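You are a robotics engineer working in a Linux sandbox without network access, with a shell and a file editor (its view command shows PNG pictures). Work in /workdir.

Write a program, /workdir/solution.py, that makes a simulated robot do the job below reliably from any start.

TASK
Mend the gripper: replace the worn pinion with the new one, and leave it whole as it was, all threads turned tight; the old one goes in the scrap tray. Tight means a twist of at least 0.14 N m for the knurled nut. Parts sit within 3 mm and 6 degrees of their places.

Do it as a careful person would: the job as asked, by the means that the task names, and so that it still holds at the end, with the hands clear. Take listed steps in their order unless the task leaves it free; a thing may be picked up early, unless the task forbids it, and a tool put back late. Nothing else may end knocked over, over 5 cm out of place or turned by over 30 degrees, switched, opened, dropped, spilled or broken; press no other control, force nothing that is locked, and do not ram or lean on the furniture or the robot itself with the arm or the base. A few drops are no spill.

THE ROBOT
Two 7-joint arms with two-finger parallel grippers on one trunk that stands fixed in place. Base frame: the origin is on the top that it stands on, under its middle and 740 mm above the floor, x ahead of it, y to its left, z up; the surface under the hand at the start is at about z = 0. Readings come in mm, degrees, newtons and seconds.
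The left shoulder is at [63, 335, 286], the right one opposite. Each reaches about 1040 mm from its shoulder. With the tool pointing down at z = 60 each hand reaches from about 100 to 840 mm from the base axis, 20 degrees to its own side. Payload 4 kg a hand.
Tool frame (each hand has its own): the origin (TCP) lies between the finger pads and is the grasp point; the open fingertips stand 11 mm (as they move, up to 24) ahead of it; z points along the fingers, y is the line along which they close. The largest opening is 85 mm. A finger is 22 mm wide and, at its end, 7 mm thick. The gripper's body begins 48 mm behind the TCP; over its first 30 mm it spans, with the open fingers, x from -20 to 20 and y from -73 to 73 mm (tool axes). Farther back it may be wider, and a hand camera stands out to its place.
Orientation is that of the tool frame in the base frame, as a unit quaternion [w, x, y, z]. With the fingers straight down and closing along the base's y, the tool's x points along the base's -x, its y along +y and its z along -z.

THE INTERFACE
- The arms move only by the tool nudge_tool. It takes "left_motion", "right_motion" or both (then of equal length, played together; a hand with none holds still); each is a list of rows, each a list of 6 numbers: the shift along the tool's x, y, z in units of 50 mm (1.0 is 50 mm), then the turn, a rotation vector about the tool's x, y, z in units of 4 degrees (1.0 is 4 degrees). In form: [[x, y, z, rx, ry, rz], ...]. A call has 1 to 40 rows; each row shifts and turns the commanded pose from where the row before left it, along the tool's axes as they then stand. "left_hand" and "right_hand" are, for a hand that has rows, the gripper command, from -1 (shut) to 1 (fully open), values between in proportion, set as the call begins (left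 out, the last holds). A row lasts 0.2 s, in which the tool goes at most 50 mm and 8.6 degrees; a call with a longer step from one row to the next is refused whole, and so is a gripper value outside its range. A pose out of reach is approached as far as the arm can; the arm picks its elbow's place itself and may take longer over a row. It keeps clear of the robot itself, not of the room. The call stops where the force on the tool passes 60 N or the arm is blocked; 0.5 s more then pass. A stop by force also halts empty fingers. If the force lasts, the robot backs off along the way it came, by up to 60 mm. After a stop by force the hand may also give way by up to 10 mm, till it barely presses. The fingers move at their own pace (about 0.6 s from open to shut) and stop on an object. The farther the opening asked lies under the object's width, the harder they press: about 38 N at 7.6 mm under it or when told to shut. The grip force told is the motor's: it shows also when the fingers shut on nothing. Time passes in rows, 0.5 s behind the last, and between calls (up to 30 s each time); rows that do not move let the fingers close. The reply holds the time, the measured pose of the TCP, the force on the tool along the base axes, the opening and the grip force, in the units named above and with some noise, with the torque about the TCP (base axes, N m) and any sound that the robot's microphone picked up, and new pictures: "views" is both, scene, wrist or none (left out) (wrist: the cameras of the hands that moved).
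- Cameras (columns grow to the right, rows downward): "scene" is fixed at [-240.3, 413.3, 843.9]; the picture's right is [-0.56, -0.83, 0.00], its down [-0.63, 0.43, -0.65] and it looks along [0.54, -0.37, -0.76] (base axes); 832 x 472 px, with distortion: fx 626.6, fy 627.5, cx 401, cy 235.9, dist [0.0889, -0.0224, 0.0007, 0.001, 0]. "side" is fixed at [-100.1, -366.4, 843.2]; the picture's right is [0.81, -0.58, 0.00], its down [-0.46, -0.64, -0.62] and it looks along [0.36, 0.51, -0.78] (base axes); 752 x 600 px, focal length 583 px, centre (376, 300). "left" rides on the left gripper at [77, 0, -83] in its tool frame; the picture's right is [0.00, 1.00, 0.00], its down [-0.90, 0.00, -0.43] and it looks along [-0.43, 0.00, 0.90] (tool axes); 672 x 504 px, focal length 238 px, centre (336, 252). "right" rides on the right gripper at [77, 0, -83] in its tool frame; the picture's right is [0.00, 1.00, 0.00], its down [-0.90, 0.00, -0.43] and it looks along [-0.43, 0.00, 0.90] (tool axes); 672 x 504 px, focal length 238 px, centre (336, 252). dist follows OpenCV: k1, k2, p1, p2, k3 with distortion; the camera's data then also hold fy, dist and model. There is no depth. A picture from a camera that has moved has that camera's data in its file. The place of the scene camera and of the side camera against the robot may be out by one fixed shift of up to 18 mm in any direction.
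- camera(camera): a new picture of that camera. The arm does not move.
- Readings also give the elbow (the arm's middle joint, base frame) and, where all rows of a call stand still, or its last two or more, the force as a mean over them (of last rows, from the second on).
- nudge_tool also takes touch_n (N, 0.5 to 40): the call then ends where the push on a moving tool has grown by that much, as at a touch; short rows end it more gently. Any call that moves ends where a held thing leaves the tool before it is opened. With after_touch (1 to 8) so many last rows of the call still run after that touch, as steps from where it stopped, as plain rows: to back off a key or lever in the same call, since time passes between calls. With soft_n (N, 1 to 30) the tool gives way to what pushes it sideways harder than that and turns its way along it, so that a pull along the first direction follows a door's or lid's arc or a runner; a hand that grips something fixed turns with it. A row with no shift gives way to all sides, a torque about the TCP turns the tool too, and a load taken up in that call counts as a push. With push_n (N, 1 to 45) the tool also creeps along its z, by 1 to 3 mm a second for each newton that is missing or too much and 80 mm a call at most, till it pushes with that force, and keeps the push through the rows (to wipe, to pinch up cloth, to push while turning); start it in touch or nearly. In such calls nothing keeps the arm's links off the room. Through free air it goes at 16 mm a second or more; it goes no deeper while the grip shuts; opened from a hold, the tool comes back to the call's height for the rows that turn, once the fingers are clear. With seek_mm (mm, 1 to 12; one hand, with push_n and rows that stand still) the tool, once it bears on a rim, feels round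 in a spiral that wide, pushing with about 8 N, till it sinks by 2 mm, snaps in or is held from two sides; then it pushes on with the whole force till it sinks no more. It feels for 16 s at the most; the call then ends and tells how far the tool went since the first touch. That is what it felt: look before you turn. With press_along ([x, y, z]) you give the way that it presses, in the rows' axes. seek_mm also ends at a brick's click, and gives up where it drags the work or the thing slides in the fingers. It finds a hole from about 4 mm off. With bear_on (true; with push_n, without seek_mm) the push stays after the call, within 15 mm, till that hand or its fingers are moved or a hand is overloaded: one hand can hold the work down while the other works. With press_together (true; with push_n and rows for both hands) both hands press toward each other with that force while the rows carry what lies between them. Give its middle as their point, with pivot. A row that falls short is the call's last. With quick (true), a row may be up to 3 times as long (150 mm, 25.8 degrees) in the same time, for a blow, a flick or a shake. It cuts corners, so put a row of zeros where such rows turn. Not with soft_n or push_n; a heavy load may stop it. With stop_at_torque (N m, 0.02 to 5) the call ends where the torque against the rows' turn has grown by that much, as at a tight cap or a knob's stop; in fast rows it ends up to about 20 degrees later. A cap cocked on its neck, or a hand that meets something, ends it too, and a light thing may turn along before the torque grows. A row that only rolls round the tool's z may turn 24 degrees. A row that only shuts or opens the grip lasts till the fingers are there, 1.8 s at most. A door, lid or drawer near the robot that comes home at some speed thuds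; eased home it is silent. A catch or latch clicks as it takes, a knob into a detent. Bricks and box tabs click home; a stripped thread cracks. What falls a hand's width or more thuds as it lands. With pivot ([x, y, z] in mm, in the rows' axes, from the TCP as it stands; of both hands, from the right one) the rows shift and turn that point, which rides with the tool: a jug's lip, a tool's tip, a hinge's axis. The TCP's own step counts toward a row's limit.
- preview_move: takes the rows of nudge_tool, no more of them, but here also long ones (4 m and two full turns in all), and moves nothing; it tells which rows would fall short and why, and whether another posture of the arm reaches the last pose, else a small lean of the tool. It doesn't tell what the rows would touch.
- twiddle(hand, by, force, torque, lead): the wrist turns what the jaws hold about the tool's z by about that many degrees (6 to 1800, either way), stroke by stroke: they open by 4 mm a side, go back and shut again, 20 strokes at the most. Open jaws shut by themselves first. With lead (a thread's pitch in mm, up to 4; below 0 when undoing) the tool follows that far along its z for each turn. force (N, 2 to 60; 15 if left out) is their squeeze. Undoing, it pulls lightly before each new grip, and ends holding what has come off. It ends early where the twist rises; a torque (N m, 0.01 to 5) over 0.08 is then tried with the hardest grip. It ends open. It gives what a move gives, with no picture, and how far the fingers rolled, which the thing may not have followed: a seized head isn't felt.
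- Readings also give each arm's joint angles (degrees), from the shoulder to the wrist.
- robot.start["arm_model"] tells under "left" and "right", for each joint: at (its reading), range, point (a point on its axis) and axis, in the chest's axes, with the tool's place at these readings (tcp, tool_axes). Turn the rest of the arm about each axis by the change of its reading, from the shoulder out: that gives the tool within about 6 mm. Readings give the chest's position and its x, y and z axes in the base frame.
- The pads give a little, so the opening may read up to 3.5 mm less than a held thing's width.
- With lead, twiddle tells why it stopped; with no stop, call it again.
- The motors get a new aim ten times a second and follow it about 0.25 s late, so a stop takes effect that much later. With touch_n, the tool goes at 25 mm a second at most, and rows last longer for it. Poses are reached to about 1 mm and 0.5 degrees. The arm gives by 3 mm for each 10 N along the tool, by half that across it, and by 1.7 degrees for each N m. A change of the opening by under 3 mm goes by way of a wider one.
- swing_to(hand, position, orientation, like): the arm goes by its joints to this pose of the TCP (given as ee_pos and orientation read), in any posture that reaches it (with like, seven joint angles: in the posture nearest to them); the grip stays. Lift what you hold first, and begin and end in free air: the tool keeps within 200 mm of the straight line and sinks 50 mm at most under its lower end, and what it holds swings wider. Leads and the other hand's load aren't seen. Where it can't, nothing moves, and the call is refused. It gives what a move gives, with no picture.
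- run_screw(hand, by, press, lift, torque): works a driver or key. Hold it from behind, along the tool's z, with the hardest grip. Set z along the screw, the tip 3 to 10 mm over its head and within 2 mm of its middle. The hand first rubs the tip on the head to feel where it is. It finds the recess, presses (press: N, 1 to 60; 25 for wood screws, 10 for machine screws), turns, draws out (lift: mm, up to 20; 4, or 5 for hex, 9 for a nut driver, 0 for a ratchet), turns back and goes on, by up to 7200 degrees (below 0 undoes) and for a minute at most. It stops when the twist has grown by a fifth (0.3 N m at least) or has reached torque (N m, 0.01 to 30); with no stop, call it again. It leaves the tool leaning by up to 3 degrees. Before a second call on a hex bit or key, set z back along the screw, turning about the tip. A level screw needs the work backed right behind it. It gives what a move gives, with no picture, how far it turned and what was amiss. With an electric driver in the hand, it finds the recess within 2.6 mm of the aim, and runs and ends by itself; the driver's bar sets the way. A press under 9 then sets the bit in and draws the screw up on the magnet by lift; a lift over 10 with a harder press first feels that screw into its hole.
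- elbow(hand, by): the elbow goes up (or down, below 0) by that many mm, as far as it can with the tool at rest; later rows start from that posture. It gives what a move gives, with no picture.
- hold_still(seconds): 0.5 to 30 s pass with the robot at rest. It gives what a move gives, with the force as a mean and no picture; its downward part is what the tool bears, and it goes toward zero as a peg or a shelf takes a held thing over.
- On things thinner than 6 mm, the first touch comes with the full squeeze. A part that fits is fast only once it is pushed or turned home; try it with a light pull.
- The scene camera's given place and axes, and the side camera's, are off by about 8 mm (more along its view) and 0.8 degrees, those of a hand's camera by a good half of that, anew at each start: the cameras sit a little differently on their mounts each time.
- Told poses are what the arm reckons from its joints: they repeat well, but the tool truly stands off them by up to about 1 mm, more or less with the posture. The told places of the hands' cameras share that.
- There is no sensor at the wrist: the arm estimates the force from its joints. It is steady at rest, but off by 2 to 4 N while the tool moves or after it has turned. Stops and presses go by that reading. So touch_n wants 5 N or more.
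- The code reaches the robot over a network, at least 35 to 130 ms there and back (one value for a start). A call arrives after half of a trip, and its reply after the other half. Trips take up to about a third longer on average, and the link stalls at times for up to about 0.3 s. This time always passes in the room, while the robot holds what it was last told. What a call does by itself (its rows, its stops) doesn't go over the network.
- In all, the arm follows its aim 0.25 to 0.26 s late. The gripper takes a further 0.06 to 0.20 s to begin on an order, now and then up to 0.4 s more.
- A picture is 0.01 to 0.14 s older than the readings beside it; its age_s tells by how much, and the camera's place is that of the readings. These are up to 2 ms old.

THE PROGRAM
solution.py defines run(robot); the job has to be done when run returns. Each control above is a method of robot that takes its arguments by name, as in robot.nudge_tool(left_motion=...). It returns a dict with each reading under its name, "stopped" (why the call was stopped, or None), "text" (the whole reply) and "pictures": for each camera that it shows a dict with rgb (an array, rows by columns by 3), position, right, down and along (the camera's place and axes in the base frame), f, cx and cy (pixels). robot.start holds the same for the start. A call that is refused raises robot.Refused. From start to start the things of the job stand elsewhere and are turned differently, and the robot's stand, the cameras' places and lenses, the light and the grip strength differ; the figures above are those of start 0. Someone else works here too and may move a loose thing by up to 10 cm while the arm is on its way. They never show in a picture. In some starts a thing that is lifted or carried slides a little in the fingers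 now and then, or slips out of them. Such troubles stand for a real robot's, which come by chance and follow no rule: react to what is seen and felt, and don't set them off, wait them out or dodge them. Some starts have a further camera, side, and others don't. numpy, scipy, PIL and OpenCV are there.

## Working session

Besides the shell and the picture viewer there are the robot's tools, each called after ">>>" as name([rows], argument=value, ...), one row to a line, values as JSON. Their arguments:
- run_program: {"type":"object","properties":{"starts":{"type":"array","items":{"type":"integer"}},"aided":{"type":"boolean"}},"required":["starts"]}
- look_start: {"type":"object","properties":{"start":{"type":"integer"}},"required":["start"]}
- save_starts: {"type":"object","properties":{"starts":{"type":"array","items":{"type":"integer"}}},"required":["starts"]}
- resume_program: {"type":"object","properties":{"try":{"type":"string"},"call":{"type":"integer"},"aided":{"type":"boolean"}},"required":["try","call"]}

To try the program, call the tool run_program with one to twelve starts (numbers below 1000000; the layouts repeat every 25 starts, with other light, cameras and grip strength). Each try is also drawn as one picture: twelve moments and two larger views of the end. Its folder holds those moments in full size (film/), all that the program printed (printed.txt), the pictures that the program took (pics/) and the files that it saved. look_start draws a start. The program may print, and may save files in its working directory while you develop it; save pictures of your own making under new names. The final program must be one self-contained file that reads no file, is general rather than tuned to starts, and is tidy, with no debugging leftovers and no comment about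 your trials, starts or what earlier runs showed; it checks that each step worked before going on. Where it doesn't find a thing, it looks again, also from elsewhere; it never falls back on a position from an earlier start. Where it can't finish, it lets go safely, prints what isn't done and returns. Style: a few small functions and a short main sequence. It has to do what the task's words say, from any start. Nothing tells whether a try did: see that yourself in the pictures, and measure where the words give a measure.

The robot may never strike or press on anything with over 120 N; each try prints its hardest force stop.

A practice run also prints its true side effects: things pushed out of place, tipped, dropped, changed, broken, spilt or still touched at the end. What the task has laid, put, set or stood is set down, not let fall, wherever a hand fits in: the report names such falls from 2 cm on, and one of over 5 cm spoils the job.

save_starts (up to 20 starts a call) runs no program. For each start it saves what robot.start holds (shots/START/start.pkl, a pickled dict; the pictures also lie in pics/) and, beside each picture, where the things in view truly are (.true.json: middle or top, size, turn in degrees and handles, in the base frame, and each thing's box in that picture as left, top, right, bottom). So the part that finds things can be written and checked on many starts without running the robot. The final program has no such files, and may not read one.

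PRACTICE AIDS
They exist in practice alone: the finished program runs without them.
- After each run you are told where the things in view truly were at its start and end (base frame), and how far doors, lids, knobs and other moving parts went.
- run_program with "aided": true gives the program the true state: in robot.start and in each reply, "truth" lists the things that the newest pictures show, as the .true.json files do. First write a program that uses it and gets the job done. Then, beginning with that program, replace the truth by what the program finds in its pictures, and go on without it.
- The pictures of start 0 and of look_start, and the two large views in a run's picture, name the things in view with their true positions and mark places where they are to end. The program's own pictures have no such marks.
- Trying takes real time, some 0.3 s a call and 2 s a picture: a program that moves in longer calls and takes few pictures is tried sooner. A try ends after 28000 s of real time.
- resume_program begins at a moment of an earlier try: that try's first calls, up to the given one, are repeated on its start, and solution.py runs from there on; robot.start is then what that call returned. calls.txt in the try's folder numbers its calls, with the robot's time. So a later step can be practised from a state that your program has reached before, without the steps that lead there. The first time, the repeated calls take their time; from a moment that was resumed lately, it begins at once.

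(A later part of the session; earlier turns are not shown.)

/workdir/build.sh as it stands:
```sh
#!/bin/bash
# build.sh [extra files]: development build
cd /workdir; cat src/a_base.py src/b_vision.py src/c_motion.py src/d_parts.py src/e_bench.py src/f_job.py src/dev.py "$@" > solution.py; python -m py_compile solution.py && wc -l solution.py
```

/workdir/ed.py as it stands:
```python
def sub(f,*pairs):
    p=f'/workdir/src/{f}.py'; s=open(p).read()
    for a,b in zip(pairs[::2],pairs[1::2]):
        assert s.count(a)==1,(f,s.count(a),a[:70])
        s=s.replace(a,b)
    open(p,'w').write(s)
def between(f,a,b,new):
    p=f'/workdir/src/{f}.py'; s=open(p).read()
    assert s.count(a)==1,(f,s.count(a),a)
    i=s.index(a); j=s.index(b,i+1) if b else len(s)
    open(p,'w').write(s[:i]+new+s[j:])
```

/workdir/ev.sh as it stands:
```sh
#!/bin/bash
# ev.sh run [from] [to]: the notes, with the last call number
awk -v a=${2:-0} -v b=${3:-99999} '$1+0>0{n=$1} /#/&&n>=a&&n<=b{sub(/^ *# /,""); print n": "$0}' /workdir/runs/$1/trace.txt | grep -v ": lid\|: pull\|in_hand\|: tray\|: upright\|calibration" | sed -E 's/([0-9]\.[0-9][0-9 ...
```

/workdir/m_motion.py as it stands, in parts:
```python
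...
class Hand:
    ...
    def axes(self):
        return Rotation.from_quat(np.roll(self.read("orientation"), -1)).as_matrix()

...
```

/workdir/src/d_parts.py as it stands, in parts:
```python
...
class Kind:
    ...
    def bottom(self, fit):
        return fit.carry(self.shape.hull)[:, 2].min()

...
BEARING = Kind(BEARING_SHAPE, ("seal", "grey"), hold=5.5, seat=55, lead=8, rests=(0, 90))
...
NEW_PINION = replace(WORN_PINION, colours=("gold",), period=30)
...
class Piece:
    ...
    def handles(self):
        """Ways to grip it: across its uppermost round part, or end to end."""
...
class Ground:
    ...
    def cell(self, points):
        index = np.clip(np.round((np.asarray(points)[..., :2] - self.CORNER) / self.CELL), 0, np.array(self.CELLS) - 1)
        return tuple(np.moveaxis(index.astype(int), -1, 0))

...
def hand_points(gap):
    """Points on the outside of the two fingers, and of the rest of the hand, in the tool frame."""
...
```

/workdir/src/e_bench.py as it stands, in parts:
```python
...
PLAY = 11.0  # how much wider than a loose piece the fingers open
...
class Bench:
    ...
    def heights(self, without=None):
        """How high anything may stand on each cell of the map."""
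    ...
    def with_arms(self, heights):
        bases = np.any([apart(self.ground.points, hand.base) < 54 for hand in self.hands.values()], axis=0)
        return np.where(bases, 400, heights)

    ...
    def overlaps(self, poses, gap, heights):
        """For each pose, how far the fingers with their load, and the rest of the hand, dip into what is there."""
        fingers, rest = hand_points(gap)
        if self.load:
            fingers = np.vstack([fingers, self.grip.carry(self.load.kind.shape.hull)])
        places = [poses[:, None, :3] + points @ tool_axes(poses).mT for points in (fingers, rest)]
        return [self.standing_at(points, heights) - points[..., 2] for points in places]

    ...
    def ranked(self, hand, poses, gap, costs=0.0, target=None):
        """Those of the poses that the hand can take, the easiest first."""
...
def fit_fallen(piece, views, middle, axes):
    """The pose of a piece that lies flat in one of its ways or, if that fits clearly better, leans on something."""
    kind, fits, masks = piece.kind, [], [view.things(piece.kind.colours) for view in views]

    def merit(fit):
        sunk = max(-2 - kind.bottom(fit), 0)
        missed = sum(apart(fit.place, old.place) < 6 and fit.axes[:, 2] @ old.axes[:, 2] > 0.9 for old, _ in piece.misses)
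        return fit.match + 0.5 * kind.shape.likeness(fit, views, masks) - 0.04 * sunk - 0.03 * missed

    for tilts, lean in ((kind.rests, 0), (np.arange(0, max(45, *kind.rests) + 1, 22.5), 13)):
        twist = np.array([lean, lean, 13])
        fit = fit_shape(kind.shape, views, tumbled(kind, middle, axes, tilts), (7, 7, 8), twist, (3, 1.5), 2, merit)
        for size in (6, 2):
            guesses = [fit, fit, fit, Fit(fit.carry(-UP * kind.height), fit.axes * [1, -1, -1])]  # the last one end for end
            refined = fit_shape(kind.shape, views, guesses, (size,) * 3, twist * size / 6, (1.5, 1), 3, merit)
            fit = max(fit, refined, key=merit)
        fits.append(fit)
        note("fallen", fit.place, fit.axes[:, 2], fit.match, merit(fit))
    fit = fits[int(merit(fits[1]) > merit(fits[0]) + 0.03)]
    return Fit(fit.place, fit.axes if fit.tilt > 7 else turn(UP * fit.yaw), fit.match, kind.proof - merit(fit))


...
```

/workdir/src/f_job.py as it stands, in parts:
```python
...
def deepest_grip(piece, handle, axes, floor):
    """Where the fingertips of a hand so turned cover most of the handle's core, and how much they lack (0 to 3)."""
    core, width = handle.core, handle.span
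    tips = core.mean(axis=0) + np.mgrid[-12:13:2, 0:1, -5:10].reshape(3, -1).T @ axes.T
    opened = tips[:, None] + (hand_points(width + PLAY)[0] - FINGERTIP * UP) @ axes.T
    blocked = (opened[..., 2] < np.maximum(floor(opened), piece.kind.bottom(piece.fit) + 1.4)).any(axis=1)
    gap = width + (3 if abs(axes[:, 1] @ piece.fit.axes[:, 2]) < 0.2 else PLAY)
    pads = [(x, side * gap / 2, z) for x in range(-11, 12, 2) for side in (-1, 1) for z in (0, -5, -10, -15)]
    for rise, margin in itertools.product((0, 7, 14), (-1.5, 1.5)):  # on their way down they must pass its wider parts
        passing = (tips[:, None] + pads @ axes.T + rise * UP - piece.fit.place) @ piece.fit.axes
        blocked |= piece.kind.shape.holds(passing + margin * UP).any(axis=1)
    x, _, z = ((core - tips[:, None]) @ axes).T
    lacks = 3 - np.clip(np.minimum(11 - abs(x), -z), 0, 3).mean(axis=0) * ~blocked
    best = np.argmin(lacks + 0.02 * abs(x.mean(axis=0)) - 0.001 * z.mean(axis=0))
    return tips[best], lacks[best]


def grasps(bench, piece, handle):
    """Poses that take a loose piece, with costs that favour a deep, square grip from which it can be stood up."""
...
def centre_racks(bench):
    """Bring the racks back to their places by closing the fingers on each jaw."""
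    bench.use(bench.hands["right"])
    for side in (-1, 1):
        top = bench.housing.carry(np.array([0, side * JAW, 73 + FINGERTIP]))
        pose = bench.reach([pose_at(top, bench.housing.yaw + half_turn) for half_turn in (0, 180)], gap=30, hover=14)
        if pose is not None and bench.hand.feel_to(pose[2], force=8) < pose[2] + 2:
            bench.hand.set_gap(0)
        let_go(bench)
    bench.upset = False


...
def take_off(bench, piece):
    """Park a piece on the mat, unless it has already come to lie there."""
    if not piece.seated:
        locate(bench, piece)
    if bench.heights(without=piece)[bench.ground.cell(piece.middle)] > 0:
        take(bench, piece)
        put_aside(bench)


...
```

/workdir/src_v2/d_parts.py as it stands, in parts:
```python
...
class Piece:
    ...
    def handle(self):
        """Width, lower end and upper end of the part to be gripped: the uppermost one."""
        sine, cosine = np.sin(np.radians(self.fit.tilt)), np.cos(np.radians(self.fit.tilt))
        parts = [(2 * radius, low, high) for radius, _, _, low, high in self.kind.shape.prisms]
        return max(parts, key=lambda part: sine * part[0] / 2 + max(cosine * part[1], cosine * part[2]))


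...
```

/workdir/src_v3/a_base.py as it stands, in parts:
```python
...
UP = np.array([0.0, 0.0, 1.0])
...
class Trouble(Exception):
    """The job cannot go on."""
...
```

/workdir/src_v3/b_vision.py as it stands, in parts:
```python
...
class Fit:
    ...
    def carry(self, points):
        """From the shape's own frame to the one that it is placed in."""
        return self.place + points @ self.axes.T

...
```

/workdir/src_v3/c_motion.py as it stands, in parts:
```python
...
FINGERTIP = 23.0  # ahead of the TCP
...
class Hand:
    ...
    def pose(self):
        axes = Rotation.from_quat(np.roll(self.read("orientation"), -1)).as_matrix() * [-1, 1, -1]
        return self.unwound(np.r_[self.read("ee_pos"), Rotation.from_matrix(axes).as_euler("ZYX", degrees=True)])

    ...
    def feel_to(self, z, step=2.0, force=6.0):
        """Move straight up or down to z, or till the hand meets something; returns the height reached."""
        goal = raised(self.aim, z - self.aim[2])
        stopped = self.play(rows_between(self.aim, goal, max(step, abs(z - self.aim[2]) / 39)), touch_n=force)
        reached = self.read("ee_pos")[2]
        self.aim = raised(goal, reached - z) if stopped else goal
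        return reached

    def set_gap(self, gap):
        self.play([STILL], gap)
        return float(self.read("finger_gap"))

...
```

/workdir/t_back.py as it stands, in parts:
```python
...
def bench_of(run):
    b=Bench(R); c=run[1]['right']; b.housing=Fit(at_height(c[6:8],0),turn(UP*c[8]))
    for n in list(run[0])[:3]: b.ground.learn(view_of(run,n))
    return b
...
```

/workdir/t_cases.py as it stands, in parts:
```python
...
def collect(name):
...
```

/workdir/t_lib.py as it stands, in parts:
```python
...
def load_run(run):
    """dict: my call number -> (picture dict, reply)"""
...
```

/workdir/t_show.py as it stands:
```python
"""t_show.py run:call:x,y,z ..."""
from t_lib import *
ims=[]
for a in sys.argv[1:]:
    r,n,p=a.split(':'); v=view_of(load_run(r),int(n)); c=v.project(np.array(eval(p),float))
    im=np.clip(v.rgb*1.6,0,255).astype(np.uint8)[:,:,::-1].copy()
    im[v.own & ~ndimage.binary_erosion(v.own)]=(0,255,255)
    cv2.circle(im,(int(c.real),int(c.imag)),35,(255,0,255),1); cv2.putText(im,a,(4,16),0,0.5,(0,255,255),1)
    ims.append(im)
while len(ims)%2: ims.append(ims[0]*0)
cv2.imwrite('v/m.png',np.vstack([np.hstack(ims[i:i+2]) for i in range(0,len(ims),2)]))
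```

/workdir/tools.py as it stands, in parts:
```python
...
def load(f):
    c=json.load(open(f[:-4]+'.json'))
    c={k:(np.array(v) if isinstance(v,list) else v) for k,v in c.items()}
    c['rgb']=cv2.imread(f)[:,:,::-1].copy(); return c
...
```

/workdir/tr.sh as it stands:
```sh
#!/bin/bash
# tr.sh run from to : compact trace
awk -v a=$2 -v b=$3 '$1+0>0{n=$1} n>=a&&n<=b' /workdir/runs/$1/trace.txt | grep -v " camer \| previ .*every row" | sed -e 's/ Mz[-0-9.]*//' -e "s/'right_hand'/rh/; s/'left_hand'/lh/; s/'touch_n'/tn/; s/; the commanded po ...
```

```bash
cd /workdir; ps -eo pid,etime,time,rss,cmd | grep t_reg | head; cat /tmp/bash_jobs.1000/7c0f8e8fc9ed/stdout
```

```text
 6964       00:00 00:00:00  2668 grep t_reg
2
```

```bash
cd /workdir; cat /tmp/bash_jobs.1000/7c0f8e8fc9ed/stdout; python - <<'E'
from t_cases import *
cs=[c for r in sorted(os.listdir('runs')) if r[:3] in('021','024','025','027','028') for c in collect(r) if c['true']]
seen=set(); keep=[]
for c in cs:
    key=(c['run'],c['piece'],tuple(np.round(np.array(c['true']['centre'])/12)),round(c['true']['tilt']/15))
    if key not in seen: keep.append(c); seen.add(key)
print(len(keep),[len(c['ns']) for c in keep])
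E
```

```text
2
52 [3, 3, 3, 3, 3, 3, 3, 3, 3, 3, 3, 3, 3, 3, 3, 3, 4, 3, 3, 3, 3, 3, 3, 3, 3, 3, 3, 3, 3, 3, 3, 3, 5, 3, 3, 3, 3, 3, 4, 3, 3, 3, 3, 3, 3, 3, 3, 3, 3, 3, 3, 3]
```

```bash
cat /tmp/bash_jobs.1000/7c0f8e8fc9ed/stdout; cat /tmp/bash_jobs.1000/7c0f8e8fc9ed/stderr
```

```text
2
52
10 bad
('021_start15', 'new pinion', 257, 4.3, 103, 13, -0.08)
('021_start21', 'first nut', 106, 7.7, 0, 30, -0.01)
('021_start22', 'bridge', 396, 12.3, 122, 64, -0.11)
('021_start22', 'bridge', 470, 11.3, 141, 101, -0.24)
('021_start7', 'bridge', 208, 11.5, 165, 150, -0.46)
('027_start12', 'new pinion', 331, 7.3, 116, 5, -0.02)
('028_start13', 'bridge', 373, 29.1, 0, 0, 0.02)
('028_start15', 'new pinion', 296, 1.3, 180, 171, -0.07)
('028_start16', 'bridge', 321, 11.3, 133, 87, -0.2)
('028_start19', 'bridge', 417, 12.1, 3, 175, -0.55)

real	27m20.383s
user	50m35.287s
sys	1m38.616s
```

```bash
cd /workdir && W=175 ./ev.sh 028_start19 395 440; grep '# upright' runs/028_start19/trace.txt | grep bridge | cut -c1-120;  W=175 ./ev.sh 021_start7 195 210; python t_show.py 028_start19:417:135,70,61 028_start19:413:135,70,61 2>&1 | tail -1
```

```text
402: INJECT bridge [207.61,38.72,111.0] [75.85,-24.02,111.0]
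404: MISHAP bridge dropped on purpose
413: blob [190.07,41.59,28.0] 0.43
417: fallen [208.32,40.15,46.82] [0.0,0.0,1.0] 0.54 0.99
417: fallen [207.52,40.2,46.76] [-0.04,0.0,1.0] 0.6 1.05
417: locate bridge [160.07,59.09,39.6] [207.52,40.2,46.76] -5.29 0.0 (np.float64(0.6),np.float64(-0.5)) TRUE [208.0,40.0,38.0] yaw -95.0 tilt 3
   # upright bridge [297.23, -43.75, 17.48] 0.0 0.65
   # upright bridge [172.15, 48.7, 46.42] 0.0 0.07
   # upright bridge [208.28, 39.61, 45.61] 0.0 0.43
197: MISHAP bridge the fingers met something on their way down
205: blob [187.13,-39.16,53.0] 0.81
208: fallen [193.04,-41.08,62.71] [0.0,0.0,1.0] 0.29 0.64
208: fallen [196.05,-41.43,65.87] [0.24,0.04,0.97] 0.41 0.84
208: locate bridge [187.13,-26.66,49.69] [196.05,-41.43,65.87] -22.25 13.86 0.41 TRUE [191.0,-41.0,48.0] yaw 69.0 tilt 165
```

```bash
cd /workdir && cat > e26.py <<'E'
from ed import *
sub('e_bench','''            guesses = [fit, fit, fit, Fit(fit.carry(-UP * kind.height), fit.axes * [1, -1, -1])]  # the last one end for end
''','''            end_for_end = Fit(fit.carry(-UP * kind.height), fit.axes * [1, -1, -1])
            guesses = [fit] * 3 + [end_for_end] * (180 in kind.rests)
''')
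E
python e26.py; ./build.sh x_inject.py
```

```text
1562 solution.py
```

>>> run_program(starts=[16,15,18,7,20,22,23,24], aided=true)

```text
start 16: the program ran to its end; ended at 985 s after 547 calls; force stops 0; side effects: none; picture: runs/029_start16/film.png
truly, at the start (base frame, mm): gripper housing middle [190.0, 61.0, 34.0], turned -99.0 degrees; finger rack middle [182.0, 53.0, 52.0], turned -99.0 degrees; finger rack middle [198.0, 70.0, 52.0], turned 81.0 degrees; pinion middle [324.0, 412.0, 11.0], turned 106.0 degrees; bearing bridge middle [190.0, 62.0, 61.0], turned -99.0 degrees; knurled nut middle [154.0, 67.0, 73.0], turned -99.0 degrees; knurled nut middle [227.0, 56.0, 73.0], turned -99.0 degrees; scrap tray top [200.0, -170.0, 4.0], turned 90.0 degrees; leaflet middle [414.0, 122.0, 133.0], turned -97.0 degrees; scrap tray middle [200.0, -170.0, 8.0], turned -90.0 degrees; spares dish middle [200.0, 320.0, 8.0], turned -90.0 degrees
truly, at the end (base frame, mm): gripper housing middle [190.0, 61.0, 34.0], turned -99.0 degrees; finger rack middle [182.0, 52.0, 52.0], turned -99.0 degrees; finger rack middle [198.0, 71.0, 52.0], turned 81.0 degrees; pinion middle [190.0, 62.0, 37.0], turned 81.0 degrees; bearing bridge middle [191.0, 61.0, 61.0], turned -99.0 degrees; knurled nut middle [154.0, 67.0, 73.0], turned 155.0 degrees; knurled nut middle [227.0, 56.0, 73.0], turned 110.0 degrees; worn pinion middle [215.0, -155.0, 15.0], turned -98.0 degrees; scrap tray top [200.0, -170.0, 4.0], turned 90.0 degrees; spares dish middle [200.0, 320.0, 8.0], turned -90.0 degrees; leaflet middle [414.0, 122.0, 133.0], turned -97.0 degrees
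The bridge: dropped on purpose.
The bearing: dropped on purpose.
The bearing: the fingers met something on their way down.
real 1307 sim 985.2 calls 547 MB 213

start 15: the program ran to its end; ended at 1126 s after 584 calls; force stops 0; side effects: none; picture: runs/029_start15/film.png
truly, at the start (base frame, mm): gripper housing middle [136.0, 39.0, 34.0], turned -103.0 degrees; finger rack middle [127.0, 31.0, 52.0], turned -103.0 degrees; finger rack middle [144.0, 47.0, 52.0], turned 77.0 degrees; pinion middle [295.0, 101.0, 11.0], turned -74.0 degrees; bearing bridge middle [136.0, 39.0, 61.0], turned -103.0 degrees; knurled nut middle [100.0, 47.0, 73.0], turned -103.0 degrees; knurled nut middle [172.0, 31.0, 73.0], turned -103.0 degrees; worn pinion middle [136.0, 39.0, 37.0], turned -103.0 degrees; scrap tray top [200.0, -170.0, 4.0], turned 90.0 degrees; leaflet middle [465.0, 31.0, 133.0], turned -92.0 degrees; scrap tray middle [200.0, -170.0, 8.0], turned -90.0 degrees; spares dish middle [200.0, 320.0, 8.0], turned -90.0 degrees
truly, at the end (base frame, mm): gripper housing middle [136.0, 39.0, 34.0], turned -103.0 degrees; finger rack middle [127.0, 30.0, 52.0], turned -103.0 degrees; finger rack middle [93.0, 166.0, 6.0], turned 20.0 degrees; pinion middle [136.0, 39.0, 37.0], turned -10.0 degrees; bearing bridge middle [135.0, 38.0, 61.0], turned -103.0 degrees; knurled nut middle [100.0, 47.0, 73.0], turned 160.0 degrees; knurled nut middle [172.0, 31.0, 73.0], turned -130.0 degrees; worn pinion middle [215.0, -157.0, 15.0], turned -173.0 degrees; scrap tray top [200.0, -170.0, 4.0], turned 90.0 degrees; spares dish middle [200.0, 320.0, 8.0], turned -90.0 degrees
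The bearing: dropped on purpose.
The second nut: dropped on purpose.
real 1580 sim 1126.1 calls 584 MB 213

start 18: the program ran to its end; ended at 1118 s after 530 calls; force stops 0; side effects: none; picture: runs/029_start18/film.png
truly, at the start (base frame, mm): gripper housing middle [165.0, 85.0, 34.0], turned -64.0 degrees; finger rack middle [163.0, 74.0, 52.0], turned -64.0 degrees; finger rack middle [166.0, 97.0, 52.0], turned 116.0 degrees; pinion middle [320.0, 418.0, 11.0], turned 36.0 degrees; bearing bridge middle [165.0, 85.0, 61.0], turned -64.0 degrees; knurled nut middle [132.0, 69.0, 73.0], turned -64.0 degrees; knurled nut middle [198.0, 102.0, 73.0], turned -64.0 degrees; scrap tray top [200.0, -170.0, 4.0], turned 90.0 degrees; leaflet middle [385.0, 53.0, 133.0], turned -95.0 degrees; scrap tray middle [200.0, -170.0, 8.0], turned -90.0 degrees; spares dish middle [200.0, 320.0, 8.0], turned -90.0 degrees
truly, at the end (base frame, mm): gripper housing middle [165.0, 85.0, 34.0], turned -64.0 degrees; finger rack middle [164.0, 74.0, 52.0], turned -64.0 degrees; finger rack middle [166.0, 97.0, 52.0], turned 116.0 degrees; pinion middle [165.0, 86.0, 37.0], turned 27.0 degrees; bearing bridge middle [164.0, 86.0, 61.0], turned -64.0 degrees; knurled nut middle [132.0, 69.0, 73.0], turned -173.0 degrees; knurled nut middle [198.0, 102.0, 73.0], turned -151.0 degrees; worn pinion middle [216.0, -152.0, 15.0], turned -85.0 degrees; scrap tray top [196.0, -175.0, 4.0], turned 89.0 degrees; spares dish middle [200.0, 320.0, 8.0], turned -90.0 degrees
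The bridge: dropped on purpose.
The bearing: it slipped out of the fingers.
real 1705 sim 1117.9 calls 530 MB 213

start 7: the program ran to its end; ended at 442 s after 435 calls; force stops 0; side effects: none; picture: runs/029_start7/film.png
truly, at the start (base frame, mm): gripper housing middle [162.0, -32.0, 34.0], turned -66.0 degrees; finger rack middle [160.0, -43.0, 52.0], turned -66.0 degrees; finger rack middle [163.0, -20.0, 52.0], turned 114.0 degrees; pinion middle [284.0, 146.0, 11.0], turned -23.0 degrees; bearing bridge middle [162.0, -32.0, 61.0], turned -66.0 degrees; knurled nut middle [128.0, -47.0, 73.0], turned -66.0 degrees; knurled nut middle [195.0, -16.0, 73.0], turned -66.0 degrees; worn pinion middle [162.0, -32.0, 37.0], turned -66.0 degrees; scrap tray top [200.0, -270.0, 4.0], turned 90.0 degrees; leaflet middle [460.0, -59.0, 133.0], turned -80.0 degrees
truly, at the end (base frame, mm): gripper housing middle [162.0, -32.0, 34.0], turned -65.0 degrees; finger rack middle [160.0, -44.0, 52.0], turned -65.0 degrees; finger rack middle [163.0, -20.0, 52.0], turned 115.0 degrees; pinion middle [284.0, 146.0, 11.0], turned -23.0 degrees; bearing bridge middle [162.0, -32.0, 61.0], turned -65.0 degrees; knurled nut middle [109.0, -14.0, 41.0], turned 110.0 degrees; knurled nut middle [195.0, -16.0, 73.0], turned -65.0 degrees; worn pinion middle [162.0, -32.0, 37.0], turned -65.0 degrees; scrap tray top [200.0, -270.0, 4.0], turned 90.0 degrees; scrap tray middle [200.0, -270.0, 8.0], turned -90.0 degrees; spares dish middle [200.0, 220.0, 8.0], turned -90.0 degrees
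The first nut: dropped on purpose.
Stopped, because the first nut was not found. Not done: take off the first nut, take off the second nut, take off the bridge, take off the bearing, scrap the worn pinion, fit in the new pinion, fit in the bearing, fit in the bridge, screw on the first nut, screw on the second nut.
real 623 sim 441.8 calls 435 MB 213

start 20: the program ran to its end; ended at 1498 s after 593 calls; force stops 0; side effects: none; picture: runs/029_start20/film.png
truly, at the start (base frame, mm): gripper housing middle [210.0, 37.0, 34.0], turned -104.0 degrees; finger rack middle [201.0, 29.0, 52.0], turned -104.0 degrees; finger rack middle [218.0, 45.0, 52.0], turned 76.0 degrees; pinion middle [73.0, 236.0, 11.0], turned 144.0 degrees; bearing bridge middle [210.0, 37.0, 61.0], turned -104.0 degrees; knurled nut middle [174.0, 46.0, 73.0], turned -104.0 degrees; knurled nut middle [246.0, 28.0, 73.0], turned -104.0 degrees; worn pinion middle [210.0, 37.0, 37.0], turned -104.0 degrees; scrap tray top [200.0, -170.0, 4.0], turned 90.0 degrees; leaflet middle [447.0, 83.0, 133.0], turned -97.0 degrees; scrap tray middle [200.0, -170.0, 8.0], turned -90.0 degrees; spares dish middle [200.0, 320.0, 8.0], turned -90.0 degrees
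truly, at the end (base frame, mm): gripper housing middle [210.0, 37.0, 34.0], turned -104.0 degrees; finger rack middle [201.0, 29.0, 52.0], turned -103.0 degrees; finger rack middle [219.0, 47.0, 52.0], turned 76.0 degrees; pinion middle [217.0, 59.0, 41.0], turned 164.0 degrees; ball bearing middle [176.0, 184.0, 4.0], turned -74.0 degrees; bearing bridge middle [262.0, 11.0, 35.0], turned 53.0 degrees; knurled nut middle [120.0, 131.0, 15.0], turned -165.0 degrees; knurled nut middle [240.0, 170.0, 15.0], turned -163.0 degrees; worn pinion middle [213.0, -156.0, 15.0], turned -98.0 degrees; scrap tray top [200.0, -170.0, 4.0], turned 90.0 degrees; spares dish middle [200.0, 320.0, 8.0], turned -90.0 degrees
The bridge: dropped on purpose.
The new pinion: dropped on purpose.
The new pinion: the hands cannot get at it.
The new pinion: the hands cannot get at it.
The new pinion: the hands cannot get at it.
The new pinion: the hands cannot get at it.
The new pinion: the hands cannot get at it.
The new pinion: the hands cannot get at it.
The new pinion: the hands cannot get at it.
Stopped, because the new pinion gives trouble again and again. Not done: fit in the new pinion, fit in the bearing, fit in the bridge, screw on the first nut, screw on the second nut.
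real 2405 sim 1497.9 calls 593 MB 221

start 22: the program ran to its end; ended at 1225 s after 624 calls; force stops 0; side effects: none; picture: runs/029_start22/film.png
truly, at the start (base frame, mm): gripper housing middle [156.0, 58.0, 34.0], turned -71.0 degrees; finger rack middle [153.0, 47.0, 52.0], turned -71.0 degrees; finger rack middle [159.0, 70.0, 52.0], turned 109.0 degrees; pinion middle [189.0, 204.0, 11.0], turned -140.0 degrees; bearing bridge middle [156.0, 58.0, 61.0], turned -71.0 degrees; knurled nut middle [121.0, 46.0, 73.0], turned -71.0 degrees; knurled nut middle [191.0, 70.0, 73.0], turned -71.0 degrees; worn pinion middle [156.0, 58.0, 37.0], turned -71.0 degrees; scrap tray top [200.0, -170.0, 4.0], turned 90.0 degrees; leaflet middle [413.0, 200.0, 133.0], turned -85.0 degrees; scrap tray middle [200.0, -170.0, 8.0], turned -90.0 degrees; spares dish middle [200.0, 320.0, 8.0], turned -90.0 degrees
truly, at the end (base frame, mm): gripper housing middle [156.0, 58.0, 34.0], turned -71.0 degrees; finger rack middle [154.0, 47.0, 52.0], turned -72.0 degrees; finger rack middle [159.0, 70.0, 52.0], turned 108.0 degrees; pinion middle [156.0, 59.0, 37.0], turned -161.0 degrees; bearing bridge middle [157.0, 58.0, 61.0], turned -71.0 degrees; knurled nut middle [121.0, 46.0, 73.0], turned -178.0 degrees; knurled nut middle [191.0, 70.0, 73.0], turned 168.0 degrees; worn pinion middle [216.0, -160.0, 18.0], turned 136.0 degrees; scrap tray top [200.0, -170.0, 4.0], turned 90.0 degrees; leaflet middle [413.0, 200.0, 133.0], turned -85.0 degrees; spares dish middle [200.0, 320.0, 8.0], turned -90.0 degrees
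The worn pinion: dropped on purpose.
The bearing: dropped on purpose.
The bridge: it slipped out of the fingers.
real 1812 sim 1225.2 calls 624 MB 213

start 23: the program ran to its end; ended at 879 s after 451 calls; force stops 0; side effects: none; picture: runs/029_start23/film.png
truly, at the start (base frame, mm): gripper housing middle [177.0, 88.0, 34.0], turned -60.0 degrees; finger rack middle [177.0, 76.0, 52.0], turned -60.0 degrees; finger rack middle [178.0, 100.0, 52.0], turned 120.0 degrees; pinion middle [21.0, 152.0, 11.0], turned -54.0 degrees; bearing bridge middle [177.0, 88.0, 61.0], turned -60.0 degrees; knurled nut middle [145.0, 70.0, 73.0], turned -60.0 degrees; knurled nut middle [210.0, 106.0, 73.0], turned -60.0 degrees; worn pinion middle [177.0, 88.0, 37.0], turned -60.0 degrees; scrap tray top [200.0, -170.0, 4.0], turned 90.0 degrees; leaflet middle [437.0, -3.0, 133.0], turned -83.0 degrees; scrap tray middle [200.0, -170.0, 8.0], turned -90.0 degrees; spares dish middle [200.0, 320.0, 8.0], turned -90.0 degrees
truly, at the end (base frame, mm): gripper housing middle [178.0, 87.0, 34.0], turned -60.0 degrees; finger rack middle [177.0, 75.0, 52.0], turned -60.0 degrees; finger rack middle [178.0, 99.0, 52.0], turned 120.0 degrees; pinion middle [178.0, 87.0, 37.0], turned -61.0 degrees; bearing bridge middle [177.0, 88.0, 61.0], turned -61.0 degrees; knurled nut middle [146.0, 69.0, 73.0], turned -157.0 degrees; knurled nut middle [210.0, 106.0, 73.0], turned -152.0 degrees; worn pinion middle [214.0, -157.0, 15.0], turned -105.0 degrees; scrap tray top [200.0, -170.0, 4.0], turned 90.0 degrees; spares dish middle [200.0, 320.0, 8.0], turned -90.0 degrees
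real 1250 sim 879.1 calls 451 MB 213

start 24: the program ran to its end; ended at 1191 s after 615 calls; force stops 0; side effects: none; picture: runs/029_start24/film.png
truly, at the start (base frame, mm): gripper housing middle [177.0, 44.0, 34.0], turned -126.0 degrees; finger rack middle [165.0, 40.0, 52.0], turned -126.0 degrees; finger rack middle [188.0, 48.0, 52.0], turned 54.0 degrees; pinion middle [287.0, 322.0, 11.0], turned -159.0 degrees; bearing bridge middle [177.0, 44.0, 61.0], turned -126.0 degrees; knurled nut middle [147.0, 66.0, 73.0], turned -126.0 degrees; knurled nut middle [206.0, 22.0, 73.0], turned -126.0 degrees; worn pinion middle [177.0, 44.0, 37.0], turned -126.0 degrees; scrap tray top [200.0, -170.0, 4.0], turned 90.0 degrees; leaflet middle [446.0, 53.0, 133.0], turned -78.0 degrees; scrap tray middle [200.0, -170.0, 8.0], turned -90.0 degrees; spares dish middle [200.0, 320.0, 8.0], turned -90.0 degrees
truly, at the end (base frame, mm): gripper housing middle [177.0, 44.0, 34.0], turned -126.0 degrees; finger rack middle [165.0, 39.0, 52.0], turned -126.0 degrees; finger rack middle [188.0, 48.0, 52.0], turned 54.0 degrees; pinion middle [177.0, 44.0, 37.0], turned -125.0 degrees; bearing bridge middle [177.0, 44.0, 61.0], turned -127.0 degrees; knurled nut middle [147.0, 66.0, 73.0], turned 133.0 degrees; knurled nut middle [206.0, 22.0, 73.0], turned 140.0 degrees; worn pinion middle [214.0, -157.0, 15.0], turned -78.0 degrees; scrap tray top [200.0, -170.0, 4.0], turned 90.0 degrees; spares dish middle [200.0, 320.0, 8.0], turned -90.0 degrees
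The worn pinion: dropped on purpose.
The bridge: the fingers did not close on it.
The bridge: dropped on purpose.
real 1774 sim 1191.0 calls 615 MB 213
```

```bash
cd /workdir; python - <<'E'
import pickle
log=pickle.load(open('runs/029_start15/log.pkl','rb'))
last=None
for n,name,k,r,p in log:
    t=[(t['centre'],t['tilt']) for t in r.get('truth',[]) if t['name']=='finger rack' and 'centre' in t and t['centre'][1]>38]
    if t and (last is None or max(abs(a-b) for a,b in zip(t[0][0],last))>2): print(n,t); last=t[0][0]
E
W=165 ./ev.sh 029_start15 | awk '/INJECT/{f=1} f' | grep -v 'fallen\|blob' | head -14;  W=165 ./ev.sh 029_start20 | awk '/INJECT new/{f=1} f' | grep -v 'fallen\|blob' | head -6
```

```text
1 [([144.0, 47.0, 52.0], 0)]
351 [([145.0, 48.0, 55.0], 2)]
354 [([93.0, 166.0, 6.0], 91)]
299: INJECT bearing [140.56,45.55,86.2] [3.4,7.4,86.2]
301: MISHAP bearing dropped on purpose
311: locate bearing [135.64,39.06,58.0] [135.64,39.06,58.0] -12.49 0.0 None TRUE [154.0,62.0,40.0] yaw 20.0 tilt 180
311: guess bearing [166.32,170.07,7.0] 53.82
319: locate bearing [166.32,170.07,7.0] [166.32,170.07,7.0] -27.53 0.0 None TRUE [154.0,62.0,40.0] yaw 20.0 tilt 180
319: guess bearing [149.12,60.38,52.0] 64.24
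332: locate bearing [149.12,60.38,52.0] [153.41,61.5,43.68] -114.04 0.0 (np.float64(0.5),np.float64(-0.12)) TRUE [154.0,62.0,40.0] yaw 20.0 tilt 180
344: locate bearing [153.41,61.5,43.68] [153.58,61.58,43.38] -120.75 0.0 (np.float64(0.54),np.float64(-0.18)) TRUE [154.0,62.0,40.0] yaw 20.0 tilt 180
356: set_down bearing [166.0,172.0,0.0] 0.48
359: seen_at bearing [166.0,172.0,7.0] [-0.17,0.05,0.0] 0.43 TRUE [166.0,172.0,4.0] yaw -25.0 tilt 180
382: locate bearing [166.0,172.0,7.0] [166.06,171.98,6.34] -165.87 0.0 (np.float64(0.4),0.0) TRUE [166.0,172.0,4.0] yaw -25.0 tilt 180
394: slide_on bearing [135.61,39.14,72.5,-72.49,0.0,0.0] -0.1
397: seen_at bearing [135.64,39.06,55.0] [0.16,0.47,0.0] 0.34 TRUE [136.0,39.0,52.0] yaw 8.0 tilt 180
405: locate bridge [292.0,198.0,18.0] [291.64,198.69,18.22] -60.33 0.0 (np.float64(0.63),0.0) TRUE [292.0,199.0,9.0] yaw -150.0 tilt 0
372: INJECT new pinion [212.84,40.97,96.9] [2.27,4.35,96.9]
373: MISHAP new pinion dropped on purpose
387: locate new pinion [209.62,37.27,51.0] [221.16,68.67,37.07] -26.62 116.0 (np.float64(0.17),np.float64(-0.14)) TRUE [217.0,59.0,41.0] yaw 164.0 tilt 118
399: locate new pinion [221.16,68.67,37.07] [221.92,68.29,36.93] -28.46 116.0 (np.float64(0.25),np.float64(-0.25)) TRUE [217.0,59.0,41.0] yaw 164.0 tilt 118
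403: MISHAP new pinion the hands cannot get at it
418: locate new pinion [221.92,68.29,36.93] [222.22,68.17,37.3] -29.51 116.0 (np.float64(0.22),np.float64(-0.23)) TRUE [217.0,59.0,41.0] yaw 164.0 tilt 118
```

```bash
cd /workdir && W=190 ./tr.sh 029_start15 345 355 | grep -v '#' | cut -c1-185; python t_show.py 029_start15:340:154,62,42 029_start15:344:154,62,42 029_start20:395:217,59,42 029_start20:399:217,59,42 2>&1 | tail -1
```

```text
347 r24 {rh: -0.22} t662.4 [150.1,69.0,86.8] [-60.0,-0.3,0.0] F[-0.2,1.6,0.8] g33.3/0.1
348 r2  t663.4 [150.5,69.0,86.8] [-60.0,0.2,-0.3] F[0.5,0.6,0.6] g33.3/0.0
349 r7 {tn: 8} t665.3 [150.4,68.3,60.8] [-60.0,0.2,-0.3] F[0.9,-0.4,0.9] g33.3/0.2
350 r1 {rh: -0.69} t666.9 [150.4,68.3,60.7] [-60.0,0.2,-0.3] F[1.0,-0.5,1.2] g21.6/34.6 <ball bearing rel[-7.3,0.1,20.7] tilt180>
351 r5 {tn: 15} t668.4 [150.0,68.5,81.0] [-60.0,0.2,-0.3] F[0.4,1.4,-4.9] g21.6/34.0 <ball bearing rel[-7.7,0.3,21.0] tilt180>
354 r13  t672.4 [168.8,179.6,42.6] [-105.1,0.1,-0.1] F[0.4,1.1,-3.3] g21.6/34.3 <ball bearing rel[-7.8,0.3,20.6] tilt179>
355 r2  t673.4 [168.0,178.7,41.6] [-105.1,0.1,-0.1] F[-0.5,1.7,-3.6] g21.6/34.9 <ball bearing rel[-8.0,0.1,20.6] tilt179>
```

View /workdir/v/m.png

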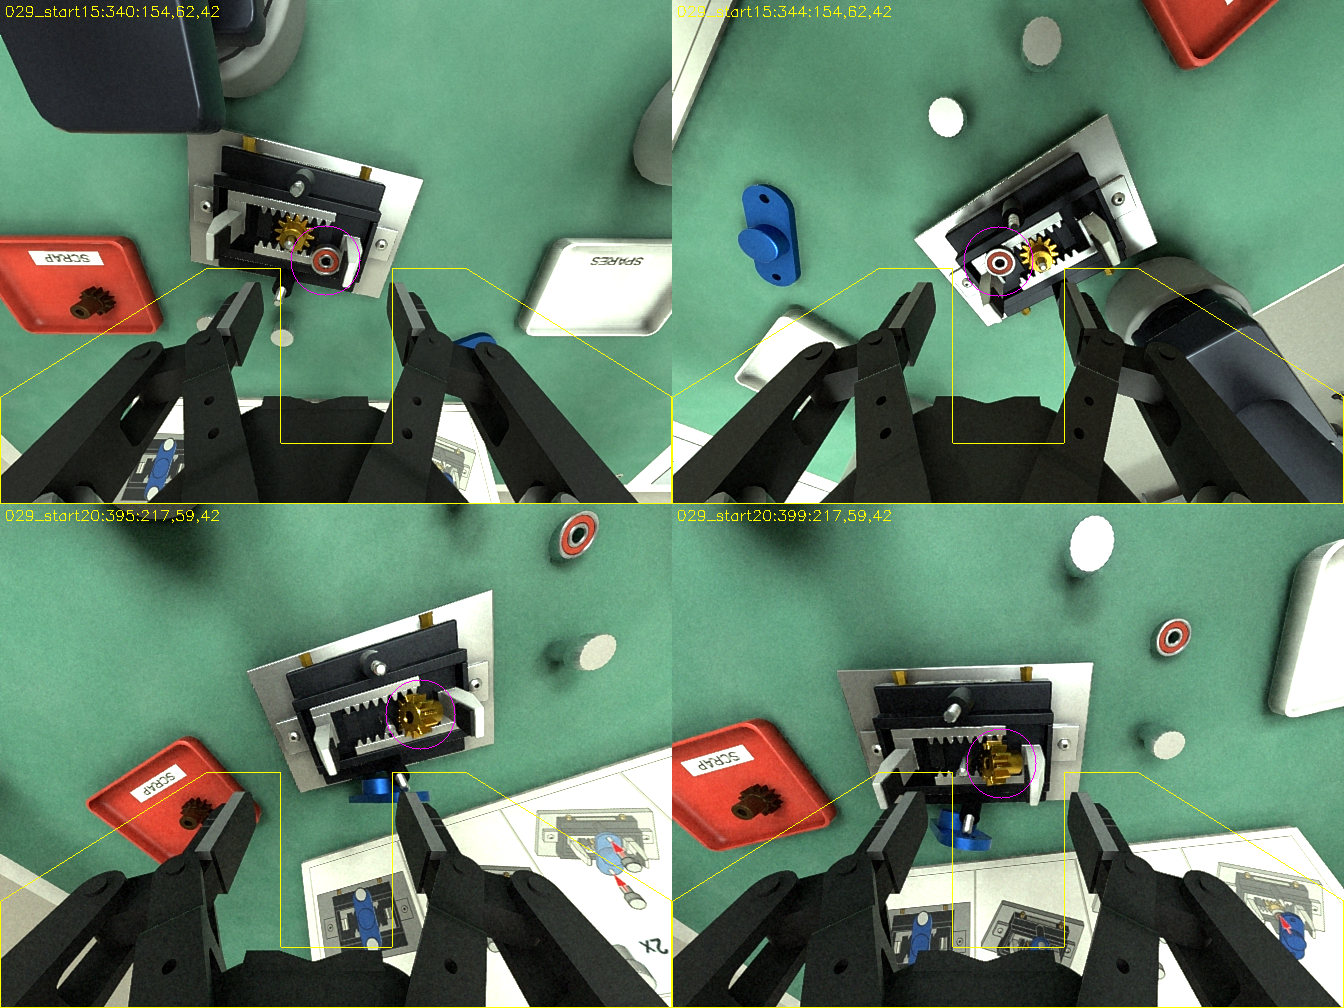

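```bash
cd /workdir && cat > e27.py <<'E'
from ed import *
sub('f_job','''    opened = tips[:, None] + (hand_points(width + PLAY)[0] - FINGERTIP * UP) @ axes.T
    blocked = (opened[..., 2] < np.maximum(floor(opened), piece.kind.bottom(piece.fit) + 1.4)).any(axis=1)
''','''    fingers = np.vstack([hand_points(gap)[0] for gap in (width + PLAY, handle.width)])
    fingers = tips[:, None] + (fingers - FINGERTIP * UP) @ axes.T
    blocked = (fingers[..., 2] < np.maximum(floor(fingers), piece.kind.bottom(piece.fit) + 1.4)).any(axis=1)
''')
E
python e27.py; grep -n 'fallen' runs/029_start20/trace.txt | tail -2; sed -n '/^399 /,/^405 /p' runs/029_start20/trace.txt | grep -v '#' | cut -c1-200; cat > t_pick.py <<'E'
from t_back import *
def show(b,pc):
    for h in pc.handles():
        g=list(grasps(b,pc,h)); print('handle',h.width,len(g),[(round(p[3]),round(p[4]),round(p[2]),round(c)) for p,c in sorted(g,key=lambda x:x[1])[:12]])
        if not g: continue
        poses,costs=zip(*g); f,r=b.overlaps(np.array(poses),h.span+PLAY,b.with_arms(b.heights(without=pc))); print('  f',f.max(axis=1)[:14].round(),'r',r.max(axis=1)[:14].round())
        for hand in b.hands.values():
            r=b.ranked(hand,poses,h.span+PLAY,costs=np.array(costs),target=pc); print(' ',hand.side,len(r),[(round(p[3]),round(p[4])) for p in r[:6]])
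def lying(top,z):
    z=np.array(z,float); z/=np.linalg.norm(z); x=np.cross(z,UP); x/=np.linalg.norm(x); return Fit(np.array(top,float),np.column_stack([x,np.cross(z,x),z]))
if __name__=='__main__':
    b=bench_of(load_run('029_start20')); pc=Piece('p',NEW_PINION); pc.fit=lying([221.9,68.3,36.9],[0.43,0.79,-0.44]); b.pieces=[pc]
    print((pc.middle-b.housing.place)@b.housing.axes, NEW_PINION.bottom(pc.fit)); show(b,pc)
    b=bench_of(load_run('029_start15')); pc=Piece('p',BEARING); pc.fit=Fit(np.array([153.6,61.6,43.4]),np.eye(3)); b.pieces=[pc]
    print((pc.middle-b.housing.place)@b.housing.axes); show(b,pc)
E
python t_pick.py
```

```text
728:   # fallen [221.9, 68.38, 36.92] [0.44, 0.78, -0.44] 0.24 0.58
729:   # fallen [221.8, 68.39, 36.6] [0.43, 0.79, -0.44] 0.21 0.55
399 camer r0  
400 previ r1  every row is in reach
401 previ r23  every row is in reach
402 nudge r31  t835.6 [325.8,-462.4,360.7] [153.8,0.2,-0.2] F[-0.7,-0.3,-1.2] Mz-0.2 g70.1/0.0 J[17,-4,40,100,3,83,-3]
403 nudge r2  t836.7 [330.3,-458.8,359.7] [154.3,-0.0,0.4] F[-0.7,-1.6,-0.5] Mz0.09 g70.1/0.0 J[17,-4,40,100,3,83,-3]
404 nudge l1 {'left_hand': 1.0} t837.6 [328.6,461.2,361.6] [-154.3,0.1,-0.1] F[-1.1,-1.7,4.8] Mz0.12 g85.1/0.1 J[-31,-2,-5,98,0,84,1]
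405 nudge l1  t838.4 [328.6,461.2,361.6] [-154.3,0.2,-0.2] F[-1.5,-1.6,5.0] Mz0.09 g85.1/0.0 J[-31,-2,-5,98,0,84,1]
[ 2.13 23.5  41.73] 30.136836557784456
handle 27.0 30 [(241, -30, 68, 92), (241, -20, 64, 96), (61, 40, 66, 108), (241, -10, 64, 108), (61, 30, 68, 120), (241, 0, 61, 121), (61, 20, 64, 124), (241, 10, 62, 134), (61, 10, 64, 136), (271, -30, 68, 142), (61, 0, 61, 149), (241, 20, 63, 152)]
  f [ 8.  4.  5.  4.  2.  8. -1. -2.  3.  3.  0.  1. -5. -1.] r [-29. -25. -17. -10.  -0.  -6.  -1.   5. -29. -25.  -2. -10.  -4.  -9.]
  right 9 [(241, -10), (241, 0), (241, 10), (241, 20), (271, 0), (241, 30)]
  left 14 [(241, -10), (241, 0), (241, 10), (61, 10), (61, 0), (241, 20)]
handle 22.0 0 []
[12.66 25.89 39.9 ]
handle 22 18 [(90, 0, 61, 7), (105, 0, 61, 7), (270, 0, 61, 7), (285, 0, 61, 7), (90, -10, 63, 13), (270, 10, 63, 13), (105, -10, 63, 13), (285, 10, 63, 13), (90, 10, 63, 13), (270, -10, 63, 13), (105, 10, 63, 13), (285, -10, 63, 13)]
  f [36. -2. -2.  7. 18. -2. 14. -2. 29. 36. -2.  7. -2. 18.] r [-13.  -3. -24.  -3. -18. -25.  -2. -22. -18. -13.  -3.  -3. -24. -18.]
  right 5 [(285, 0), (270, 10), (285, 10), (285, 20), (285, 30)]
  left 5 [(105, 0), (105, -10), (90, -10), (105, -20), (105, -30)]
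```

```bash
cd /workdir && grep -h "'right_hand': -1.0" runs/02[7-9]_start*/trace.txt | grep -o ' g[0-9.-]*/[0-9.]*' | tr '\n' ' '; echo; grep "'right_hand': -1.0" runs/029_start15/trace.txt | cut -c1-150; W=170 ./ev.sh 029_start20 | awk '/INJECT bridge/{f=1} f' | grep -v 'fallen\|blob' | head -5; for s in 18 22 24 16; do echo == $s; W=150 ./ev.sh 029_start$s | awk '/INJECT|MISHAP/{f=1} f' | grep 'INJECT\|MISHAP\|locate.*np.float' | grep -v '0.0 (np.float64(0.[4-8][0-9]*),0.0)' | head -9; done
```

```text
 g7.2/32.6  g7.2/32.9  g7.0/43.8  g7.0/44.0  g7.0/44.4  g6.7/43.5  g7.2/32.7  g7.2/32.8  g7.2/43.7  g7.2/43.9  g7.0/35.4  g6.7/35.9  g7.3/34.9  g0.0/27.2  g7.3/31.5  g7.3/32.5  g6.9/41.4  g6.9/41.7  g7.1/42.0  g7.1/42.7  g7.2/44.2  g7.2/42.9  g7.2/43.6  g7.2/43.9 
365 nudge r1 {'right_hand': -1.0} t687.6 [126.4,1.6,96.2] [-12.5,0.1,-0.1] F[-2.1,-0.5,0.2] Mz-0.09 g7.3/34.9 J[52,29,-35,123,28,37,61]
372 nudge r1 {'right_hand': -1.0} t695.4 [143.6,76.2,95.7] [-12.5,0.1,-0.2] F[0.5,0.5,-1.2] Mz0.05 g0.0/27.2 J[55,36,-33,109,27,44,64]
208: INJECT bridge [219.71,5.34,121.6] [17.27,-28.7,121.6]
210: MISHAP bridge dropped on purpose
219: locate bridge [239.14,-42.02,18.0] [239.14,-42.02,18.0] -11.59 0.0 None TRUE [261.0,10.0,35.0] yaw 53.0 tilt 126
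219: guess bridge [256.28,13.74,18.0] 77.5
231: locate bridge [256.28,13.74,18.0] [272.86,8.13,41.47] -57.27 44.36 (np.float64(0.21),np.float64(0.12)) TRUE [262.0,11.0,35.0] yaw 53.0 tilt 126
== 18
220: INJECT bridge [267.82,-129.5,222.0] [-2.17,-238.33,222.0]
222: MISHAP bridge dropped on purpose
242: locate bridge [168.3,-185.93,18.0] [190.45,-198.97,17.6] 58.07 101.0 (np.float64(0.57),np.float64(-0.37)) TRUE [183.0,-194.0,20.0] yaw -32.0 tilt
324: MISHAP bearing it slipped out of the fingers
361: locate bridge [190.45,-198.97,17.6] [185.73,-199.98,17.39] 64.03 101.0 (np.float64(0.54),np.float64(-0.33)) TRUE [178.0,-196.0,20.0] yaw -26.0 ti
== 22
238: INJECT worn pinion [153.53,56.97,126.9] [-2.18,-0.97,126.9]
240: MISHAP worn pinion dropped on purpose
264: locate worn pinion [149.72,25.28,67.0] [135.03,23.17,43.47] 128.12 107.09 (np.float64(0.2),np.float64(-0.21)) TRUE [146.0,25.0,47.0] yaw 73.0 til
291: locate worn pinion [215.91,-157.85,26.0] [207.82,-167.46,17.93] 135.25 90.0 (np.float64(0.29),np.float64(-0.33)) TRUE [216.0,-160.0,18.0] yaw 136
359: INJECT bearing [160.68,52.18,103.0] [3.01,-7.84,103.0]
361: MISHAP bearing dropped on purpose
391: locate bearing [181.56,45.41,52.0] [182.34,41.19,43.66] 8.79 0.0 (np.float64(0.56),np.float64(-0.2)) TRUE [183.0,41.0,40.0] yaw 143.0 tilt 180
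403: locate bearing [182.34,41.19,43.66] [182.26,41.21,43.24] 19.53 0.0 (np.float64(0.57),np.float64(-0.2)) TRUE [183.0,41.0,40.0] yaw 143.0 tilt 180
471: MISHAP bridge it slipped out of the fingers
== 24
254: INJECT worn pinion [182.16,6.95,104.49] [26.76,-26.73,104.49]
256: MISHAP worn pinion dropped on purpose
378: MISHAP bridge the fingers did not close on it
392: locate bridge [334.47,-232.88,18.0] [315.29,-274.12,23.21] -94.89 17.45 (np.float64(0.15),np.float64(0.17)) TRUE [312.0,-290.0,9.0] yaw 165.0 til
410: INJECT bridge [183.35,49.49,110.4] [2.56,8.28,110.4]
412: MISHAP bridge dropped on purpose
426: locate bridge [176.39,44.33,73.0] [197.53,72.74,52.74] -35.49 90.0 (np.float64(0.55),np.float64(-0.35)) TRUE [192.0,64.0,53.0] yaw 55.0 tilt 94
438: locate bridge [197.53,72.74,52.74] [197.18,71.89,52.01] -35.32 93.45 (np.float64(0.59),np.float64(-0.38)) TRUE [192.0,64.0,53.0] yaw 55.0 tilt 94
== 16
221: INJECT bridge [336.94,-241.56,73.6] [192.64,-276.12,73.6]
223: MISHAP bridge dropped on purpose
243: INJECT bearing [184.4,65.43,114.3] [-6.7,2.77,114.3]
245: MISHAP bearing dropped on purpose
275: MISHAP bearing the fingers met something on their way down
293: locate bearing [168.1,84.21,43.14] [168.15,84.08,43.05] 48.56 0.0 (np.float64(0.38),0.0) TRUE [168.0,84.0,40.0] yaw -121.0 tilt 180
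```

```bash
cd /workdir && cat > e28.py <<'E'
from ed import *
sub('f_job','''gap=30, hover=14)
        if pose is not None and bench.hand.feel_to(pose[2], force=8) < pose[2] + 2:
            bench.hand.set_gap(0)
''','''gap=36, hover=14)
        if pose is not None and bench.hand.feel_to(pose[2], force=8) < pose[2] + 2 and bench.hand.set_gap(0) < 3:
            raise Trouble("a rack has left its groove")
''','''    """Park a piece on the mat, unless it has already come to lie there."""''','''    """Park a piece on the mat, unless it has already come to lie there by itself."""''',
'''bench.ground.cell(piece.middle)] > 0:''','''bench.ground.cell(piece.hull)].any():''')
E
python e28.py; ./build.sh
```

```text
1525 solution.py
```

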